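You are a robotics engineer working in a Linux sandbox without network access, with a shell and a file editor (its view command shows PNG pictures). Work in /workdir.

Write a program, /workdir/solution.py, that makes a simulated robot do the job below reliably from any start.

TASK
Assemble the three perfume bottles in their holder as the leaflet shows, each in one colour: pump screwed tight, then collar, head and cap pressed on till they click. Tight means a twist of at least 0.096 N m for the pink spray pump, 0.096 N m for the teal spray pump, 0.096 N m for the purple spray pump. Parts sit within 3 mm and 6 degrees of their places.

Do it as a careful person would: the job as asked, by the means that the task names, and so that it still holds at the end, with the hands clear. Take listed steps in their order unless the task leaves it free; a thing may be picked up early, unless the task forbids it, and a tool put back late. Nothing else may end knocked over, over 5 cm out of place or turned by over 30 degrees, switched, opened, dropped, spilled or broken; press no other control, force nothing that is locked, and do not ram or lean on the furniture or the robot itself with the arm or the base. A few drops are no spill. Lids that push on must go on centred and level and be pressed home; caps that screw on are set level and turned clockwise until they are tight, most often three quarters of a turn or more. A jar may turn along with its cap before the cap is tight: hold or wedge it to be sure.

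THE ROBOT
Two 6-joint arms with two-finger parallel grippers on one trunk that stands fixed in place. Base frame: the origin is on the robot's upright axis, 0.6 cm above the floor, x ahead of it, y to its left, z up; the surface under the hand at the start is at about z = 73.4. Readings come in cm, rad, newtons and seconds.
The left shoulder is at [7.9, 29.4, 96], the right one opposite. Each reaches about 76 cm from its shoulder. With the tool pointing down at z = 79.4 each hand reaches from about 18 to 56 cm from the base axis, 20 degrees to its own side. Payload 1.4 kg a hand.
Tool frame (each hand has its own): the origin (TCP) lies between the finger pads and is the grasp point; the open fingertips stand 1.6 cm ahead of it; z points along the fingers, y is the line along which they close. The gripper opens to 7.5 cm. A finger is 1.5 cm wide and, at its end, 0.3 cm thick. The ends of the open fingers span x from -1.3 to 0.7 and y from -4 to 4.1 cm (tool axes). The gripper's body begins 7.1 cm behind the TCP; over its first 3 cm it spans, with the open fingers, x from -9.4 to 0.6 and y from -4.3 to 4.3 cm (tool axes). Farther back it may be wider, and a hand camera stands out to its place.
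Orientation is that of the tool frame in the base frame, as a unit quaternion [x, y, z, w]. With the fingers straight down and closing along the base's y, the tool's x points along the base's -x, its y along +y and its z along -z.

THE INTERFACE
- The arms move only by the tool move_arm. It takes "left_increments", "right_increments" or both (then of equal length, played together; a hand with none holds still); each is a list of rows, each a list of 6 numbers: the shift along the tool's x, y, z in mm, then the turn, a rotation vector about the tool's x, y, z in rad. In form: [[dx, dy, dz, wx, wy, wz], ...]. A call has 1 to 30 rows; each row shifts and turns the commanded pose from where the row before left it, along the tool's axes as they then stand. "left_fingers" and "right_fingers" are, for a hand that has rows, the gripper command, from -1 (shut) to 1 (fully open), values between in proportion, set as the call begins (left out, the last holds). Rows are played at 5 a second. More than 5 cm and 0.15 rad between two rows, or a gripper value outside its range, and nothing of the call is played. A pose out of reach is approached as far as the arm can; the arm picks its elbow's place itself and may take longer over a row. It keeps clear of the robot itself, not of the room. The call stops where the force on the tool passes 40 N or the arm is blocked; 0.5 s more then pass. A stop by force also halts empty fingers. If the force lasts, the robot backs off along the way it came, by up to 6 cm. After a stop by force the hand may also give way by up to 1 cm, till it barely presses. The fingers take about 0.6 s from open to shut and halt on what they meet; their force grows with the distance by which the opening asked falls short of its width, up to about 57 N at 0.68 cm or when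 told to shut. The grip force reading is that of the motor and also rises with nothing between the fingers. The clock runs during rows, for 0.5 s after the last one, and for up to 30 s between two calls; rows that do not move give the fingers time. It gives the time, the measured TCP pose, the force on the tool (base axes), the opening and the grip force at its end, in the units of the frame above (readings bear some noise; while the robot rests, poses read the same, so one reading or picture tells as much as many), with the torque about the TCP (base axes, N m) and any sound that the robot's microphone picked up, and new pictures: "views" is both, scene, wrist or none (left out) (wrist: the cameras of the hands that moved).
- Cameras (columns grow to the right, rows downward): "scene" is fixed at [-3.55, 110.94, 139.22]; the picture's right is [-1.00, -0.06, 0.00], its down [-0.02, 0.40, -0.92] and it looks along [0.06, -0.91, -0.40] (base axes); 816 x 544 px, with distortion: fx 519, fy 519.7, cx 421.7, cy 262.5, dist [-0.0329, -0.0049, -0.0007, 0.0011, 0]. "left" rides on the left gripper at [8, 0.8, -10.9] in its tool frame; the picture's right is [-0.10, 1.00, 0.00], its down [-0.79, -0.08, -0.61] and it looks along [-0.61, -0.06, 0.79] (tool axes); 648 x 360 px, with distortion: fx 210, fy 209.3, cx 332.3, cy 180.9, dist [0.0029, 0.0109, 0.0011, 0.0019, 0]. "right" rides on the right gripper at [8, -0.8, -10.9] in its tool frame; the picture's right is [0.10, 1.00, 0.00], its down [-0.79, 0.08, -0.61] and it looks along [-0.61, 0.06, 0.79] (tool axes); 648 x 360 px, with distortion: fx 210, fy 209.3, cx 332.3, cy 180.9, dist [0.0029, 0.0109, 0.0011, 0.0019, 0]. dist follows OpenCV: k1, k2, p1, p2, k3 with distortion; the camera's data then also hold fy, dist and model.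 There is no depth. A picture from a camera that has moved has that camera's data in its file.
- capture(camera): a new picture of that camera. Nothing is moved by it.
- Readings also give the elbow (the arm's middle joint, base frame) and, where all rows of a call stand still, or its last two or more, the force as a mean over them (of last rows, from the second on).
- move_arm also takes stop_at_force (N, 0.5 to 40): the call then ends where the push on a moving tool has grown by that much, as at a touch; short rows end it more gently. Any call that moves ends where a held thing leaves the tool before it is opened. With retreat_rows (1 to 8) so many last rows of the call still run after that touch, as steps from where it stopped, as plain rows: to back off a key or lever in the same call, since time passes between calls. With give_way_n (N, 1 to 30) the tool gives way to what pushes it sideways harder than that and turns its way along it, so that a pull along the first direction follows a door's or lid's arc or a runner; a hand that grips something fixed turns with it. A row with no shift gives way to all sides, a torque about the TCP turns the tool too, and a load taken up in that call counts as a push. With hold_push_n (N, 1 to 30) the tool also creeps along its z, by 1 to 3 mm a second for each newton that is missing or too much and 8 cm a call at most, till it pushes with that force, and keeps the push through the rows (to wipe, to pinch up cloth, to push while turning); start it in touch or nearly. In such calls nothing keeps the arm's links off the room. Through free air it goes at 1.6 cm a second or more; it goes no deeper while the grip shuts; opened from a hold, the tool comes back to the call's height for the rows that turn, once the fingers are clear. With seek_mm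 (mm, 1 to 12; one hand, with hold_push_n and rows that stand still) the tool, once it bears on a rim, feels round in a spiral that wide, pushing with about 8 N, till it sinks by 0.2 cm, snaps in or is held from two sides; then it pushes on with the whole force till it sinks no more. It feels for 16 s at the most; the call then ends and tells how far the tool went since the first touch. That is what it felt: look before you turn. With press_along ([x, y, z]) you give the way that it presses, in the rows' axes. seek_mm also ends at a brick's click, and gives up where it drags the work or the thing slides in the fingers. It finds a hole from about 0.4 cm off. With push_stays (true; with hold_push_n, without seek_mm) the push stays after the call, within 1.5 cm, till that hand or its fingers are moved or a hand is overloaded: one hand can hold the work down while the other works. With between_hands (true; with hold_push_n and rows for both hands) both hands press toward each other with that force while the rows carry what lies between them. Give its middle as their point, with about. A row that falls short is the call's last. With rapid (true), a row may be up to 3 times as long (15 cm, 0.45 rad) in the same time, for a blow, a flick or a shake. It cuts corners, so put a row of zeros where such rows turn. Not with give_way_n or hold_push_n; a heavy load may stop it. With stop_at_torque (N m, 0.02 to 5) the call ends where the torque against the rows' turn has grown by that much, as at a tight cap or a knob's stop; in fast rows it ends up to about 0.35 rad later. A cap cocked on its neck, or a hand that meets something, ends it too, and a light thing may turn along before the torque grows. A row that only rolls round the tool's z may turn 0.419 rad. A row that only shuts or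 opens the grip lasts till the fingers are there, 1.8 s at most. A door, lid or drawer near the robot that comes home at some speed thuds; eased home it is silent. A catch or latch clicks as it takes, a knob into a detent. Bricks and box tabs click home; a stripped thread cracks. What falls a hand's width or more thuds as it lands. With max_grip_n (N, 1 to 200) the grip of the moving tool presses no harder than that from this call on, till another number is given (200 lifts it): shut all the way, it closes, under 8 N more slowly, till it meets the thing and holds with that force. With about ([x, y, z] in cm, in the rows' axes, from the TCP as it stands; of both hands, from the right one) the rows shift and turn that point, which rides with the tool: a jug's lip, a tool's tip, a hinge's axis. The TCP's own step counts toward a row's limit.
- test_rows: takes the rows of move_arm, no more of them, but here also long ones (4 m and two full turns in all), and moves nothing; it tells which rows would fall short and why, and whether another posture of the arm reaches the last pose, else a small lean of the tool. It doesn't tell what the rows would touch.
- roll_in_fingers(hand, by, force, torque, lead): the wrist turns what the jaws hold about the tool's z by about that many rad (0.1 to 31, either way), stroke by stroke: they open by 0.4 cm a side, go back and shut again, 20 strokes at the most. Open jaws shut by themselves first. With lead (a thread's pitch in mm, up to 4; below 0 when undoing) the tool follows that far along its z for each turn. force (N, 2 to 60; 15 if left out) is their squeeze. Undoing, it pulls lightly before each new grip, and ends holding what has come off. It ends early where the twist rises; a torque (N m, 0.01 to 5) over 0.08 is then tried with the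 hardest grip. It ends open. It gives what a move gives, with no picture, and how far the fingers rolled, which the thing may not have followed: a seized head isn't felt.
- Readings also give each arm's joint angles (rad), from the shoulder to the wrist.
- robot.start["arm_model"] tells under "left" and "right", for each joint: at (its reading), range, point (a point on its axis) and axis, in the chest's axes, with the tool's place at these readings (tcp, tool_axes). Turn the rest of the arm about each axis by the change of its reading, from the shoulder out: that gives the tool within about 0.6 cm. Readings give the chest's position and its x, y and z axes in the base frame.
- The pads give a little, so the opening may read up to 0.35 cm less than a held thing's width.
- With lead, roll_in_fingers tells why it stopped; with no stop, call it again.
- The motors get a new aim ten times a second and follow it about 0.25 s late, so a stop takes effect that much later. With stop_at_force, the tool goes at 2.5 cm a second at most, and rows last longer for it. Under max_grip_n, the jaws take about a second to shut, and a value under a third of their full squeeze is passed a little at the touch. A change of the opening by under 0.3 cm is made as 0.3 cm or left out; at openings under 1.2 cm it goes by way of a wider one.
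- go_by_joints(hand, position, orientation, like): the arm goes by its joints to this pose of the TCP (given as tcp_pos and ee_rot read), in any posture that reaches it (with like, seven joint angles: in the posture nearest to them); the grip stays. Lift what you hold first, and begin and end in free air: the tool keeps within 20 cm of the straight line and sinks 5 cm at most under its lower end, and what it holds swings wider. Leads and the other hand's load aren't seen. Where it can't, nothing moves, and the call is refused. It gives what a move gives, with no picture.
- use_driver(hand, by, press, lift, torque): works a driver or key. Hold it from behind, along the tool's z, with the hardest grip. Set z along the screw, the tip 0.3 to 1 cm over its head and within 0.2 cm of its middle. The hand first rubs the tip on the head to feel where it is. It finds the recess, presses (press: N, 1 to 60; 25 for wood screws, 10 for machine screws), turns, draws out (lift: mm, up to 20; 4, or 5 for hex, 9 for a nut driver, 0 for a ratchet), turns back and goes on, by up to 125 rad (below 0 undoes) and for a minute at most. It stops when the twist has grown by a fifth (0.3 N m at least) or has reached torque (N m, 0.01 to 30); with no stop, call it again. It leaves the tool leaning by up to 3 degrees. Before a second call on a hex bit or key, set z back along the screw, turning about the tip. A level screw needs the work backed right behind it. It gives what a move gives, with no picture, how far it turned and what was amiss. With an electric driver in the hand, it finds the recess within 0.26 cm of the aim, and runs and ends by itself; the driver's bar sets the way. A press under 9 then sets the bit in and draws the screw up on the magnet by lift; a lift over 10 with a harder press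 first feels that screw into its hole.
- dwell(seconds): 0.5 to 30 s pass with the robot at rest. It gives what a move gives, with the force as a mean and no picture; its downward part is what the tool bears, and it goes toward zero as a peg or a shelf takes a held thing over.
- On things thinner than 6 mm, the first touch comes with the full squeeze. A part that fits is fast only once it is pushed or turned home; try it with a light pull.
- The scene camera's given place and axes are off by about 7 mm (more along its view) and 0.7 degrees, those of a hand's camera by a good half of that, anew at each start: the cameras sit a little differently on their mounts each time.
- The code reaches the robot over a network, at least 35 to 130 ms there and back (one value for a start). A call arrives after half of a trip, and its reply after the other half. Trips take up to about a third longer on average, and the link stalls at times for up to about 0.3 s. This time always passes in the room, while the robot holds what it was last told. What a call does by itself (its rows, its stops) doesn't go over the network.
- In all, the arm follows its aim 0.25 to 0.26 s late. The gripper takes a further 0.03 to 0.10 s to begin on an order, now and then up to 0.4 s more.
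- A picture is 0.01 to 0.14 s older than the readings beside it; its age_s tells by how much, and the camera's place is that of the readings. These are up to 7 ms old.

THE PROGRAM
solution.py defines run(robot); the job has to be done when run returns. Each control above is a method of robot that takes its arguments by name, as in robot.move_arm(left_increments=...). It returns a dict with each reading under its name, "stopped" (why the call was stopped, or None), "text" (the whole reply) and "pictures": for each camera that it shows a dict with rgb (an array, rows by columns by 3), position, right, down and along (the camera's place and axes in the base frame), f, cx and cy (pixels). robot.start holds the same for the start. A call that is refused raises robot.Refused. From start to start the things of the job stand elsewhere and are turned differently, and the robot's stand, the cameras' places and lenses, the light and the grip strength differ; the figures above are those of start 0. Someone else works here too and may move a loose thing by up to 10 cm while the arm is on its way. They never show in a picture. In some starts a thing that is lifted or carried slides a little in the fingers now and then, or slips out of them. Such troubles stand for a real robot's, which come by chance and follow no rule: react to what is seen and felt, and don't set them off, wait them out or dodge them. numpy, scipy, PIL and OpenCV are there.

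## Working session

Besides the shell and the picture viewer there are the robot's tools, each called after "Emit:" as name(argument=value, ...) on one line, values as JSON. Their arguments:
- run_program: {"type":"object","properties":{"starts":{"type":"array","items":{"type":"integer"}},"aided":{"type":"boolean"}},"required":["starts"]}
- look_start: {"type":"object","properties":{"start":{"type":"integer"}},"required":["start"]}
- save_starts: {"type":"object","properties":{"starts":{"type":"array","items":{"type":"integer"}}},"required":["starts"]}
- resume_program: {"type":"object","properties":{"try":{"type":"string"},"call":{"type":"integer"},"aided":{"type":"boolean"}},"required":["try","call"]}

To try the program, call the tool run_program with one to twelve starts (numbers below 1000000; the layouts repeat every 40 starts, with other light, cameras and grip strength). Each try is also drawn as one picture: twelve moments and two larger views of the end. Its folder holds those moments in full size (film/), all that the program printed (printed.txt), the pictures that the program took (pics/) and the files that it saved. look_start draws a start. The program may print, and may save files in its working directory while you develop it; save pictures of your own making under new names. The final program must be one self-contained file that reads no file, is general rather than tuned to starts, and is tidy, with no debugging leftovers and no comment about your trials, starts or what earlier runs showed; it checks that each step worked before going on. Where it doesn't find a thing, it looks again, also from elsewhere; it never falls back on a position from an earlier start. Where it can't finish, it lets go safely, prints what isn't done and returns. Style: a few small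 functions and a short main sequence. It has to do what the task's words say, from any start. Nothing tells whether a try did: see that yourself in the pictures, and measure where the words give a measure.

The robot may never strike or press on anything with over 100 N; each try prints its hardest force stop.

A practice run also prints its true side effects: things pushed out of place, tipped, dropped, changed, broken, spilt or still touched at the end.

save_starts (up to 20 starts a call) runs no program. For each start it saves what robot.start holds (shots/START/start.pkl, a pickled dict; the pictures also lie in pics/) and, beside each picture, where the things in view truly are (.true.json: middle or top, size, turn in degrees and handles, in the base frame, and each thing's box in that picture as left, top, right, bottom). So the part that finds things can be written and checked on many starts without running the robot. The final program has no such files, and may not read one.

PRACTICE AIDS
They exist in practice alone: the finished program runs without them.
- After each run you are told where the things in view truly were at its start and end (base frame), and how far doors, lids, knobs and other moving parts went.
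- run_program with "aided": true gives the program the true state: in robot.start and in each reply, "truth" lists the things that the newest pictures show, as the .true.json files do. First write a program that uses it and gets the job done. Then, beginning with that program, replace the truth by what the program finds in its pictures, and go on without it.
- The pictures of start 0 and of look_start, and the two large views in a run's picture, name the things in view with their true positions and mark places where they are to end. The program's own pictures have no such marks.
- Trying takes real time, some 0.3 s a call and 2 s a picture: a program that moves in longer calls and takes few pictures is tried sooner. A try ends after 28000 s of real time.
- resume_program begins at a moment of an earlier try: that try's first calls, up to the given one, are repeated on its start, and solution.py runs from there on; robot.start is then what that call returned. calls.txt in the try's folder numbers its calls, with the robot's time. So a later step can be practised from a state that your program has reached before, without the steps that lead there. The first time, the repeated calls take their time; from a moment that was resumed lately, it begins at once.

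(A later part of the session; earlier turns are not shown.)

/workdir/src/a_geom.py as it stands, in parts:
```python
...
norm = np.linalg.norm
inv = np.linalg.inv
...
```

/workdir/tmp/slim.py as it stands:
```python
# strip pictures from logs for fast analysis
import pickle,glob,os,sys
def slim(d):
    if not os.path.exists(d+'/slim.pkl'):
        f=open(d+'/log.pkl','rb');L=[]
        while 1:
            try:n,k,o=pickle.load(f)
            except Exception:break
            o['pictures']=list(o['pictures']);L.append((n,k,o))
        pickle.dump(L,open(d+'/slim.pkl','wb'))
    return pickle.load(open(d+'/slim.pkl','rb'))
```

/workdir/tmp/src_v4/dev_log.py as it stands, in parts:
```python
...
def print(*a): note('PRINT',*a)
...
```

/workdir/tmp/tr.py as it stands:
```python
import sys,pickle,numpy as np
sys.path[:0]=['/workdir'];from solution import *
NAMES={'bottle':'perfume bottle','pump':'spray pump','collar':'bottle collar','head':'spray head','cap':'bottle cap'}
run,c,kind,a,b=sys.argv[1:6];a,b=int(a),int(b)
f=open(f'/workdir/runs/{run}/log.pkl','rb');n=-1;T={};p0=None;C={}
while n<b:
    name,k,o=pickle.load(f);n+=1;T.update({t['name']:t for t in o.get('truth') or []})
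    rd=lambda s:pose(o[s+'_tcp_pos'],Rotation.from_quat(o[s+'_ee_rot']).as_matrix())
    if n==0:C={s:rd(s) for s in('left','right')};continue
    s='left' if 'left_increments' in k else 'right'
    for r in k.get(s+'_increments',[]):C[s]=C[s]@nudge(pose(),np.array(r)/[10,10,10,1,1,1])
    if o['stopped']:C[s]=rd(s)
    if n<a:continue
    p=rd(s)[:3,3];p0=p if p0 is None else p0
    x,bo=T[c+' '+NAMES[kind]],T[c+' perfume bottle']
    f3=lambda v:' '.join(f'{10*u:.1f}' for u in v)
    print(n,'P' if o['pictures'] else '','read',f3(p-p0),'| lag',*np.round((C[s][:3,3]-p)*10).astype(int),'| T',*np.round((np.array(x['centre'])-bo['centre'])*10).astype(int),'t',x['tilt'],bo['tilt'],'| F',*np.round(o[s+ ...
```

View /workdir/tmp/a.png

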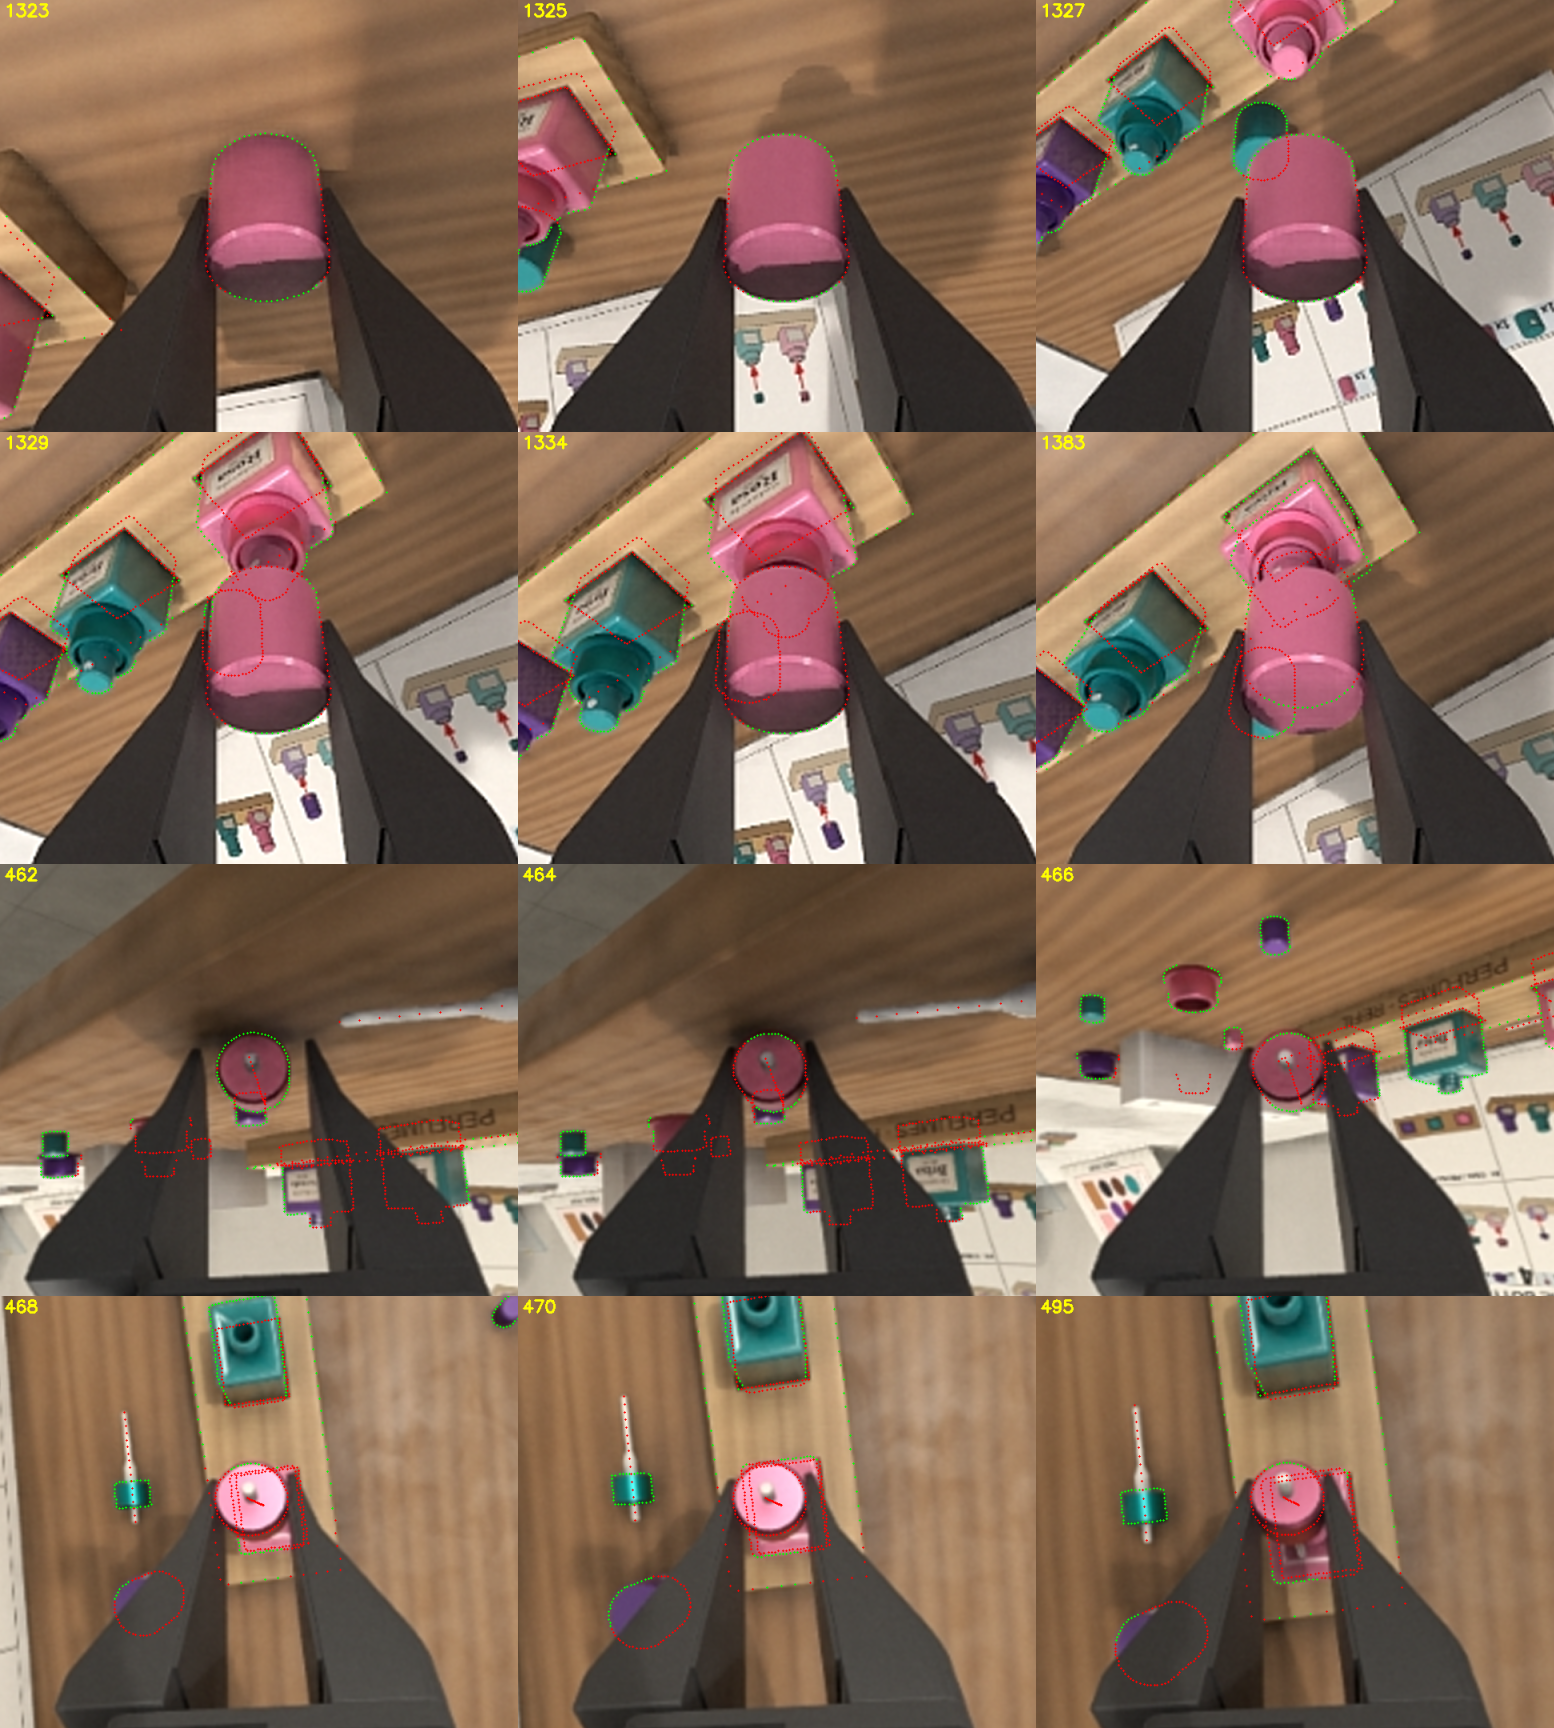

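```bash
cd /workdir/tmp && export OMP_NUM_THREADS=1 && python3 tr.py 029_start26 pink cap 1334 1366 | cut -c1-100; python3 tr.py 029_start27 pink pump 478 496 | cut -c1-100; cat > slides.py <<'E'
# sudden changes of a held part's tilt or place against the hand
from slim import *
import numpy as np,sys
from scipy.spatial.transform import Rotation
for run in sorted(sum([glob.glob('/workdir/runs/'+a) for a in sys.argv[1:]],[])):
    L=slim(run);prev={};out=[]
    for n,(_,k,o) in enumerate(L[1:],1):
        s='left' if 'left_increments' in k else 'right';R=Rotation.from_quat(o[s+'_ee_rot']);p=np.array(o[s+'_tcp_pos']);cur={}
        if o[s+'_finger_force']>10 and o[s+'_gripper_width']>.1:
            for t in o.get('truth') or []:
                if np.linalg.norm(np.array(t['centre'])-p)<6 and 'tilt' in t:
                    cur[t['name']]=(R,t['tilt'])
                    if t['name'] in prev:
                        R0,t0=prev[t['name']];a=np.degrees((R*R0.inv()).magnitude())
                        if abs(t['tilt']-t0)-a>2.5:out.append(f"{n}:{t['name'].split()[-1]} {t0}>{t['tilt']} F{o[s+'_ft_force'][2]:.0f}")
        prev=cur
    print(run[-11:],out[:14])
E
python3 slides.py '029_*' '023_*'
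```

```text
1334 P read 0.0 0.0 0.0 | lag 1 0 -1 | T -1 -1 64 t 0 0 | F -1 1 0 
1335  read 5.6 -3.6 3.3 | lag 1 0 -1 | T 5 -3 67 t 9 0 | F -9 6 -2 
1336  read 6.3 -4.1 5.0 | lag -1 1 -1 | T 6 -2 68 t 12 0 | F 6 -5 1 
1337  read 4.7 -2.9 4.7 | lag -1 -1 -1 | T 5 -1 67 t 13 0 | F 2 0 1 
1338  read 4.2 -4.1 4.5 | lag -1 0 0 | T 4 -2 67 t 14 0 | F -3 2 0 
1339  read 3.5 -3.8 4.9 | lag -1 0 0 | T 3 -3 67 t 14 0 | F -1 1 -2 
1340  read 2.2 -2.2 1.5 | lag 0 -2 2 | T 1 -1 64 t 14 0 | F -6 4 0 
1341  read 2.5 -3.4 2.4 | lag 1 -1 0 | T 2 -2 65 t 14 0 | F -2 1 0 
1342  read 4.7 -4.2 2.9 | lag -1 -1 0 | T 4 -3 66 t 14 0 | F -8 6 -1 
1343  read 4.3 -4.3 1.7 | lag -1 0 1 | T 3 -3 64 t 14 0 | F 2 -1 0 
1344  read 4.4 -4.0 1.6 | lag -1 0 0 | T 3 -3 64 t 14 0 | F 2 0 0 
1345  read 4.4 -4.0 1.7 | lag -1 0 0 | T 3 -3 64 t 14 0 | F 1 -2 1 
1346  read 2.1 -2.1 -2.9 | lag 1 -2 4 | T 1 -1 59 t 14 0 | F 2 -2 0 
1347  read 2.2 -2.3 -2.8 | lag 2 -2 3 | T 1 -1 60 t 14 0 | F 0 0 0 
1348  read 4.8 -5.6 -0.9 | lag 0 0 -1 | T 4 -4 62 t 13 0 | F 1 -1 0 
1349  read 5.2 -4.0 -1.8 | lag -1 0 0 | T 3 -3 61 t 13 0 | F 2 -1 0 
1350  read 3.9 -3.3 -5.1 | lag 0 -1 2 | T 2 -3 58 t 13 0 | F 2 -1 0 
1351  read 3.4 -3.3 -5.1 | lag 1 -1 0 | T 2 -3 58 t 14 0 | F -1 2 0 
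1352  read 3.8 -3.7 -5.4 | lag 0 0 -1 | T 3 -3 57 t 13 0 | F -2 0 2 
1353  read 4.6 -3.6 -6.3 | lag -1 0 -1 | T 3 -3 56 t 13 0 | F 1 0 1 
1354  read 3.7 -3.4 -8.2 | lag 0 -1 -1 | T 3 -3 55 t 13 0 | F -6 5 0 
1355  read 4.4 -3.3 -9.5 | lag -1 -1 -1 | T 3 -3 53 t 13 0 | F 0 -1 1 
1356  read 3.3 -3.5 -11.6 | lag 0 0 -1 | T 3 -3 51 t 14 0 | F -9 7 -1 
1357  read 4.6 -3.4 -12.0 | lag -1 -1 -2 | T 3 -3 50 t 14 0 | F 9 -7 1 
1358  read 3.7 -4.1 -13.6 | lag 0 0 -2 | T 3 -3 49 t 14 0 | F 2 -2 0 
1359  read 3.9 -4.1 -13.8 | lag 0 0 -3 | T 3 -3 49 t 14 0 | F 1 0 0 
1360  read 4.0 -4.1 -13.9 | lag -1 0 -4 | T 3 -3 49 t 14 0 | F 1 0 2 
1361  read 4.0 -4.1 -14.0 | lag -1 0 -6 | T 3 -3 49 t 14 0 | F 0 1 1 
1362  read 4.6 -3.4 -14.6 | lag -1 -1 -7 | T 3 -3 48 t 14 0 | F 5 -3 1 
1363  read 3.7 -4.8 -14.6 | lag 0 1 -8 | T 3 -3 48 t 14 0 | F 3 -1 2 
1364  read 3.7 -3.8 -15.1 | lag -1 0 -9 | T 3 -2 48 t 14 0 | F -8 5 2 
1365  read 3.9 -4.6 -14.7 | lag -1 0 -11 | T 3 -2 48 t 14 0 | F -1 1 3 
1366  read 4.0 -4.7 -14.7 | lag -1 1 -11 | T 3 -3 48 t 14 0 | F -1 2 3 
478  read 0.0 0.0 0.0 | lag 0 0 -1 | T 1 4 68 t 11 0 | F 0 0 0 
479  read 0.6 0.1 -0.7 | lag -1 0 -2 | T 1 4 67 t 11 0 | F 0 0 1 
480  read -0.1 0.1 -2.0 | lag 0 0 -1 | T 1 4 66 t 11 0 | F 1 0 0 
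481  read 0.2 0.0 -2.3 | lag -1 0 -2 | T 1 4 65 t 11 0 | F 0 0 0 
482  read -0.3 -0.1 -4.3 | lag -1 0 -2 | T 1 4 64 t 11 0 | F 0 0 0 
483  read -0.8 0.6 -6.6 | lag 0 -1 -1 | T 0 5 62 t 11 0 | F 0 0 1 
484  read -0.5 0.2 -6.6 | lag -1 0 -2 | T 1 4 61 t 11 0 | F 2 1 0 
485  read -0.9 0.1 -8.3 | lag 0 0 -2 | T 0 5 59 t 11 0 | F 0 0 1 
486  read 0.3 -0.1 -13.1 | lag -1 0 -13 | T 1 4 55 t 10 0 | F 8 0 3 
487  read -0.6 -2.0 -14.1 | lag -1 2 -20 | T 1 4 55 t 11 0 | F 1 1 4 
488  read -0.4 -2.7 -15.0 | lag -2 3 -27 | T 2 3 55 t 11 0 | F -6 2 6 
489  read 0.4 -2.2 -15.8 | lag -3 4 -34 | T 2 3 55 t 11 0 | F -8 2 7 
490  read 0.1 -3.4 -16.0 | lag -4 7 -40 | T 2 2 54 t 13 0 | F 5 1 8 
491  read 0.3 -4.5 -16.8 | lag -5 10 -46 | T 2 2 54 t 14 0 | F -3 2 8 
492  read 0.1 -5.5 -17.9 | lag -6 14 -51 | T 2 1 54 t 15 0 | F -9 2 10 
493  read 1.5 -4.1 -17.7 | lag -8 16 -56 | T 3 0 54 t 17 0 | F 6 0 10 
494  read 0.9 -5.8 -19.3 | lag -10 21 -60 | T 2 -1 53 t 20 0 | F -6 0 11 
495 P read 0.9 -6.0 -19.3 | lag -10 21 -60 | T 2 -1 53 t 20 0 | F -1 0 9 
496  read 0.4 -6.6 -20.6 | lag -11 27 -66 | T 2 -1 53 t 22 0 | F -6 -1 11 
023_start12 ['545:bottle 0>5 F0', '547:bottle 3>0 F0', '550:bottle 0>5 F0', '552:bottle 5>2 F0', '561:bottle 3>0 F-1']
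023_start13 ['1214:head 1>5 F25', '1215:head 5>12 F28', '1218:bottle 1>6 F-2', '1218:collar 1>6 F-2']
023_start14 ['295:bottle 7>10 F1']
023_start15 ['1857:collar 3>0 F-0', '1895:pump 2>42 F8', '1895:collar 2>42 F8', '1895:head 2>27 F8', '1897:pump 42>25 F5', '1897:collar 42>25 F5', '1898:pump 25>16 F8', '1898:collar 25>16 F8', '1899:pump 16>8 F8', '1899:collar 16>8 F8', '1899:head 27>20 F8']
023_start16 ['954:collar 3>6 F-0', '1050:bottle 0>5 F-4', '1050:pump 0>5 F-4', '1050:collar 14>10 F-4', '1051:pump 5>0 F-1', '1080:collar 7>3 F3']
023_start17 ['1413:head 1>9 F22']
023_start18 []
023_start19 ['359:pump 8>16 F17']
029_start21 ['286:pump 89>85 F-1', '330:pump 4>1 F2', '713:pump 1>5 F2']
029_start22 ['333:pump 0>3 F6', '334:bottle 0>3 F0', '1218:head 1>5 F18']
029_start23 ['615:pump 6>37 F1', '635:pump 67>77 F2']
029_start24 ['447:pump 11>16 F11', '448:pump 16>19 F9', '453:pump 26>31 F12', '454:pump 31>34 F12', '458:pump 37>29 F9', '459:bottle 7>0 F6']
029_start25 []
029_start26 ['366:pump 4>1 F1', '1437:cap 7>0 F22']
029_start27 ['378:pump 84>81 F3', '379:pump 81>78 F1', '494:pump 17>20 F11', '498:pump 23>26 F12', '500:pump 28>39 F9', '1400:head 0>3 F23', '1404:collar 3>0 F-0', '1433:head 4>16 F23']
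029_start28 ['1556:head 0>12 F18', '1669:cap 3>0 F13']
```

```bash
cd /workdir && ls && wc -l src/*.py && cat src/a_geom.py src/b_things.py
```

```text
__pycache__
build.sh
pics
runs
shots
solution.py
src
start0
tmp
  155 src/a_geom.py
  127 src/b_things.py
  280 src/c_vision.py
  138 src/d_world.py
   75 src/dev_log.py
  220 src/e_arm.py
  255 src/f_find.py
  232 src/g_plan.py
  312 src/h_handle.py
  184 src/i_job.py
 1978 total
"""Assemble three perfume bottles in their holder: bottle, pump, collar, head and cap.

Lengths are in cm. The world frame is the base frame shifted so that the table top is z = 0.
A Kalman filter fits the outlines of all things to the hand cameras' pictures and, with them,
the errors of both arms. Grasps and paths are planned against that model of the room.
"""
import collections
import copy
import itertools

import cv2
import numpy as np
from scipy.spatial.transform import Rotation

# ---------------------------------------------------------------- geometry

X, Y, Z = np.eye(3)
DOWN = np.diag([-1.0, 1.0, -1.0])
norm = np.linalg.norm
inv = np.linalg.inv


def rot(vector):
    return Rotation.from_rotvec(vector).as_matrix()


def rotvec(matrix):
    return Rotation.from_matrix(matrix).as_rotvec()


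def pose(position=(0, 0, 0), axes=np.eye(3)):
    result = np.zeros(np.broadcast_shapes(np.shape(position)[:-1], axes.shape[:-2]) + (4, 4))
    result[..., :3, :3], result[..., :3, 3], result[..., 3, 3] = axes, position, 1
    return result


def apply(frame, points):
    offset = frame[:3, 3] if frame.ndim == 2 else frame[:, None, :3, 3]
    return points @ np.swapaxes(frame[..., :3, :3], -1, -2) + offset


def local(frame, points):
    return (points - frame[:3, 3]) @ frame[:3, :3]


def shifted(frames, shift):
    return pose(shift) @ frames


def nudge(frame, twist):
    """Shift a frame and turn it about its own origin, both in the outer axes."""
    return pose(frame[:3, 3] + twist[:3], rot(twist[3:]) @ frame[:3, :3])


def gap(start, end):
    """The twist that nudges start to end."""
    return np.r_[end[:3, 3] - start[:3, 3], rotvec(end[:3, :3] @ start[:3, :3].T)]


def lever(offset):
    """Matrix that carries a twist over to a point at the given offset."""
    result = np.eye(6)
    result[:3, 3:] = np.cross(np.eye(3), offset).T
    return result


def unit(vectors):
    return vectors / (norm(vectors, axis=-1, keepdims=True) + 1e-12)


def heading(vector):
    return np.arctan2(vector[1], vector[0])


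def spins(count):
    """Poses that are evenly turned about z."""
    return pose(axes=rot(np.outer(np.arange(count) * 2 * np.pi / count, Z)))


def tool_axes(yaw, tilt=0.0):
    """Tool axes with level jaws: fingers down, leaned forward by tilt, then turned by yaw."""
    return rot(np.multiply.outer(yaw, Z)) @ rot(np.multiply.outer(tilt, -Y)) @ DOWN


def as_balls(points):
    """Points as balls without size."""
    return np.concatenate([points, 0 * points[..., :1]], -1)


def box_distance(points, half):
    excess = np.abs(points) - half
    return norm(np.maximum(excess, 0), axis=-1) + np.minimum(excess.max(-1), 0)


# ---------------------------------------------------------------- kinematics

SHOULDERS = {"left": np.array([6.0, 30.0, 96.0]), "right": np.array([6.0, -30.0, 96.0])}
LINKS = np.array([[0, 0, 0], [2.0, 0, 0], [0, 0, 26.4], [24.5, 0, 6.0], [7.4, 0, 0], [0, 0, 0]])
JOINT_AXES = np.array([Z, Y, Y, Y, Z, X])
TOOL = pose([16.63, 0, -4.4], rot(Y * np.pi / 2))
LOWEST = np.array([-2.5, -1.53, -1.25, -1.535, -1.535, -2.059])
HIGHEST = np.array([2.5, 2.05, 1.48, 1.535, 1.535, 2.059])


def link_frames(joints):
    """The frames of the six joints and of the tool, from the shoulder."""
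    frames = [np.eye(4)]
    for link, axis, angle in zip(LINKS, JOINT_AXES, np.transpose(joints)):
        frames.append(frames[-1] @ pose(link, rot(np.multiply.outer(angle, axis))))
    return np.array(frames[1:] + [frames[-1] @ TOOL])


def joint_twists(joints):
    """The tool's twist for a unit turn of each joint, as columns."""
    frames = link_frames(joints)[..., :3, :]
    axes = np.einsum("n...ij,nj->n...i", frames[:6, ..., :3], JOINT_AXES)
    return np.moveaxis(np.concatenate([np.cross(axes, frames[6, ..., 3] - frames[:6, ..., 3]), axes], -1), 0, -1)


def shifting_rates(joints):
    """The joints' turns that shift the tool along x and y, as columns; damped where the arm is stretched."""
    twists = joint_twists(joints) / np.array([100, 100, 100, 1, 1, 1])[:, None]
    crosswise = np.swapaxes(twists, -1, -2)
    return np.linalg.solve(crosswise @ twists + 0.015 ** 2 * np.eye(6), crosswise[..., :2]) / 100


def weight_torques(joints):
    """Rough torques (N m) that the arm's own weight puts on its joints."""
    frames = link_frames(joints)
    centres = np.vstack([frames[2:5, :3, 3], apply(frames[6], np.array([-4.4, 0, -9.0]))])
    weights = np.outer([1.0, 0.8, 0.5, 0.7], -0.098 * Z)
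    return np.array([np.cross(centres - frame[:3, 3], weights)[max(j - 1, 0) if j < 5 else 3:].sum(0)
                     @ frame[:3, :3] @ JOINT_AXES[j] for j, frame in enumerate(frames[:6])])


def solve_joints(tools):
    """Joint angles for tool poses given from the shoulder, and their room to the limits."""
    side, along = tools[..., :3, 0], tools[..., :3, 2]
    wrist = tools[..., :3, 3] - TOOL[0, 3] * along + TOOL[2, 3] * side
    swing = np.arctan2(wrist[..., 1], wrist[..., 0])
    out = np.stack([np.cos(swing), np.sin(swing), 0 * swing], -1)
    across = np.cross(Z, out)
    pitch = np.arctan2(-along[..., 2], (along * out).sum(-1))
    veer = np.arcsin(np.clip((along * across).sum(-1), -1, 1))
    hinge = np.sin(pitch)[..., None] * out + np.cos(pitch)[..., None] * Z
    roll = np.arctan2((tools[..., :3, 1] * hinge).sum(-1), -(side * hinge).sum(-1))
    reach = (wrist * out).sum(-1) - LINKS[1, 0] - LINKS[4, 0] * np.cos(pitch)
    rise = wrist[..., 2] + LINKS[4, 0] * np.sin(pitch)
    upper, fore = norm(LINKS[2]), norm(LINKS[3])
    bend = np.arccos(np.clip((reach ** 2 + rise ** 2 - upper ** 2 - fore ** 2) / (2 * upper * fore), -1, 1))
    shoulder = np.arctan2(reach, rise) - np.arctan2(fore * np.sin(bend), upper + fore * np.cos(bend))
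    elbow = bend - np.arctan2(LINKS[3, 0], LINKS[3, 2])
    joints = np.stack([swing, shoulder, elbow, pitch - shoulder - elbow, veer, roll], -1)
    return joints, np.minimum(joints - LOWEST, HIGHEST - joints).min(-1)


# ---------------------------------------------------------------- things

COLOURS = ("pink", "teal", "purple")  # from left to right, as on the leaflet
KINDS = ("bottle", "pump", "collar", "head", "cap")  # in the leaflet's order
POCKET_HALF, POCKET_STEP, POCKET_FLOOR, HOLDER_TOP = np.array([1.82, 2.21]), 8.5, 0.58, 2.12
# Heights above the bottle's foot at which a part rests loosely, and at which it is home.
SEATS = {"pump": (5.78, 5.24), "collar": (5.33, 5.2), "head": (7.5, 7.0), "cap": (5.63, 5.55)}
CORNERS = np.array([[1, 1], [-1, 1], [-1, -1], [1, -1]])


class Prism:
    """An upright prism on a rounded rectangle; given one half width only, a cylinder."""

    def __init__(self, bottom, top, half_x, half_y=None, radius=None, bevel=0.05):
        self.bottom, self.top, self.radius = bottom, top, radius or half_x
        self.half = np.array([half_x, half_y or half_x])
        angles = (np.arange(32) + 0.5) * np.pi / 16
        circle = np.c_[np.cos(angles), np.sin(angles)]
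        rings = [(bottom, 0), (top - bevel, 0), (top - 0.3 * bevel, 0.3 * bevel), (top, 0.9 * bevel)]
        self.corners = np.vstack([np.c_[np.sign(circle) * (self.half - self.radius) + circle * (self.radius - inset),
                                        np.full(32, height)] for height, inset in rings])

    def distance(self, points):
        aside = box_distance(points[..., :2], self.half - self.radius) - self.radius
        above = np.maximum(self.bottom - points[..., 2], points[..., 2] - self.top)
        return np.hypot(np.maximum(aside, 0), np.maximum(above, 0)) + np.minimum(np.maximum(aside, above), 0)


SHAPES = {
    "bottle": [Prism(0, 5.2, 2.08, 1.68, 0.28, 0.22), Prism(5.2, 6.2, 0.76)],
    "pump": [Prism(0, 1.5, 1.03)],
    "collar": [Prism(0, 0.35, 1.65), Prism(0, 1.65, 1.4, bevel=0.1)],
    "head": [Prism(0, 1.3, 0.68)],
    "cap": [Prism(0, 3.6, 1.64, bevel=0.1)],
    "holder": [Prism(0, HOLDER_TOP, 3.5, 12.5, 0.05)],
    "block": [Prism(0, 5.1, 8.5, 1.6, 0.2, 0.1)],
    "leaflet": [Prism(0, 30.0, 8.5, 21.0, 0.1)],
}
PUMP_RODS = [Prism(-4.27, -1.45, 0.15), Prism(-1.0, 0, 0.36), Prism(1.55, 2.45, 0.2)]  # tube, body, stem
POCKET = Prism(POCKET_FLOOR, 20, *POCKET_HALF, 0.05)
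HOLDER_RIMS = [np.c_[CORNERS * half + [0, offset], np.full(4, HOLDER_TOP)] for half, offset in
               [(SHAPES["holder"][0].half, 0)] + [(POCKET_HALF, k * POCKET_STEP) for k in (-1, 0, 1)]]


class Thing:
    """A part or a fixture. While an arm holds it, its place is kept in that hand's frame."""

    def __init__(self, kind, colour, place=np.eye(4)):
        self.kind, self.colour, self.place = kind, colour, place
        self.prisms = SHAPES[kind]
        self.rods = PUMP_RODS if kind == "pump" else []
        self.arm = None
        self.handled = False
        self.tumbled = False  # whether its outline leaves open which end is which
        self.turned = 0  # how far it has been screwed on
        self.presses = 0
        self.misses = 0  # pictures in a row that didn't show it where it should be

    def __str__(self):
        return f"{self.colour} {self.kind}"

    def at(self, place):
        twin = copy.copy(self)
        twin.place, twin.arm, twin.misses = place, None, 0
        return twin

    @property
    def frame(self):
        return self.arm.hand @ self.place if self.arm else self.place

    @property
    def middle(self):
        return apply(self.frame, Z * self.prisms[-1].top / 2)

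    @property
    def skin(self):
        """A few points of the surface, in the thing's own frame."""
        return np.vstack([prism.corners[1::5] for prism in self.prisms] + [rod.corners[::24] for rod in self.rods])

    def distance(self, points):
        points = local(self.frame, points)
        distance = np.min([prism.distance(points) for prism in self.prisms + self.rods], axis=0)
        for offset in (-POCKET_STEP, 0, POCKET_STEP) if self.kind == "holder" else ():
            distance = np.maximum(distance, -POCKET.distance(points - offset * Y))
        return distance

    def rests(self):
        """The poses in which the part can rest on the table, the usual one first."""
        turns = {"bottle": [0 * X, X, Y, 2 * X], "pump": [Y], "collar": [0 * Y, 1.12 * Y, 2 * Y]}.get(self.kind, [0 * Y, Y, 2 * Y])
        corners = np.vstack([prism.corners for prism in self.prisms])
        return [pose(-(corners @ axes[2]).min() * Z, axes) for axes in rot(np.array(turns) * np.pi / 2)]

    def join(self, part):
        """Make a part that is home a piece of this bottle's shape."""
        lift = SEATS[part.kind][1]
        self.prisms = self.prisms[:{"head": 3, "cap": 2}.get(part.kind, 1)]
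        self.prisms += [Prism(prism.bottom + lift, prism.top + lift, prism.radius) for prism in part.prisms]
        self.rods = [Prism(rod.bottom + SEATS["pump"][1], rod.top + SEATS["pump"][1], rod.radius) for rod in PUMP_RODS[2:]]


# ---------------------------------------------------------------- the hand's shape

FULL_OPENING = 7.5
PAD = np.array([0, 0, 0.9])  # the middle of the fingertip pads, in the hand's frame
OPEN_TIP = np.array([0.6, 3.88, 1.42])  # the corner of an open finger that its camera sees topmost
# Sections of a finger: z, least x, greatest x and thickness.
FINGER = np.array([[1.63, -0.6, 0.55, 0.25], [0.2, -1.6, 0.7, 0.45], [-1.8, -2.9, 0.7, 0.9],
                   [-3.9, -4.4, 0.7, 1.7], [-5.4, -9.4, 0.7, 2.35], [-7.0, -9.4, 0.7, 2.35]])
# Balls round the gripper's body, the camera's rod and the camera: centre and radius.
BODY = np.array([[x, y, -8.5, 2.0] for x in (-1.2, -4.4, -7.6) for y in (-3.2, 0, 3.2)]
                + [[-4.4, 0, z, 3.3] for z in (-12, -15, -18)]
                + [[x, 0, -12, 1.3] for x in (1, 3.5, 6)] + [[8.8, 0, -12, 2.2]])


def finger_corners(opening, sections=FINGER):
    """Corners of both fingers, by finger, section and corner."""
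    return np.array([[[[x, side * (opening / 2 + y), z] for x in (least, (least + most) / 2, most) for y in (0, thick)]
                      for z, least, most, thick in sections] for side in (-1, 1)])


def hand_balls(opening):
    """The hand as balls (centre and radius) in its own frame."""
    sections = np.vstack([FINGER, (FINGER[1:4] + FINGER[:3]) / 2])
    points = finger_corners(opening, sections).reshape(-1, 3)
    return np.vstack([np.c_[points, np.zeros(len(points))], BODY])
```

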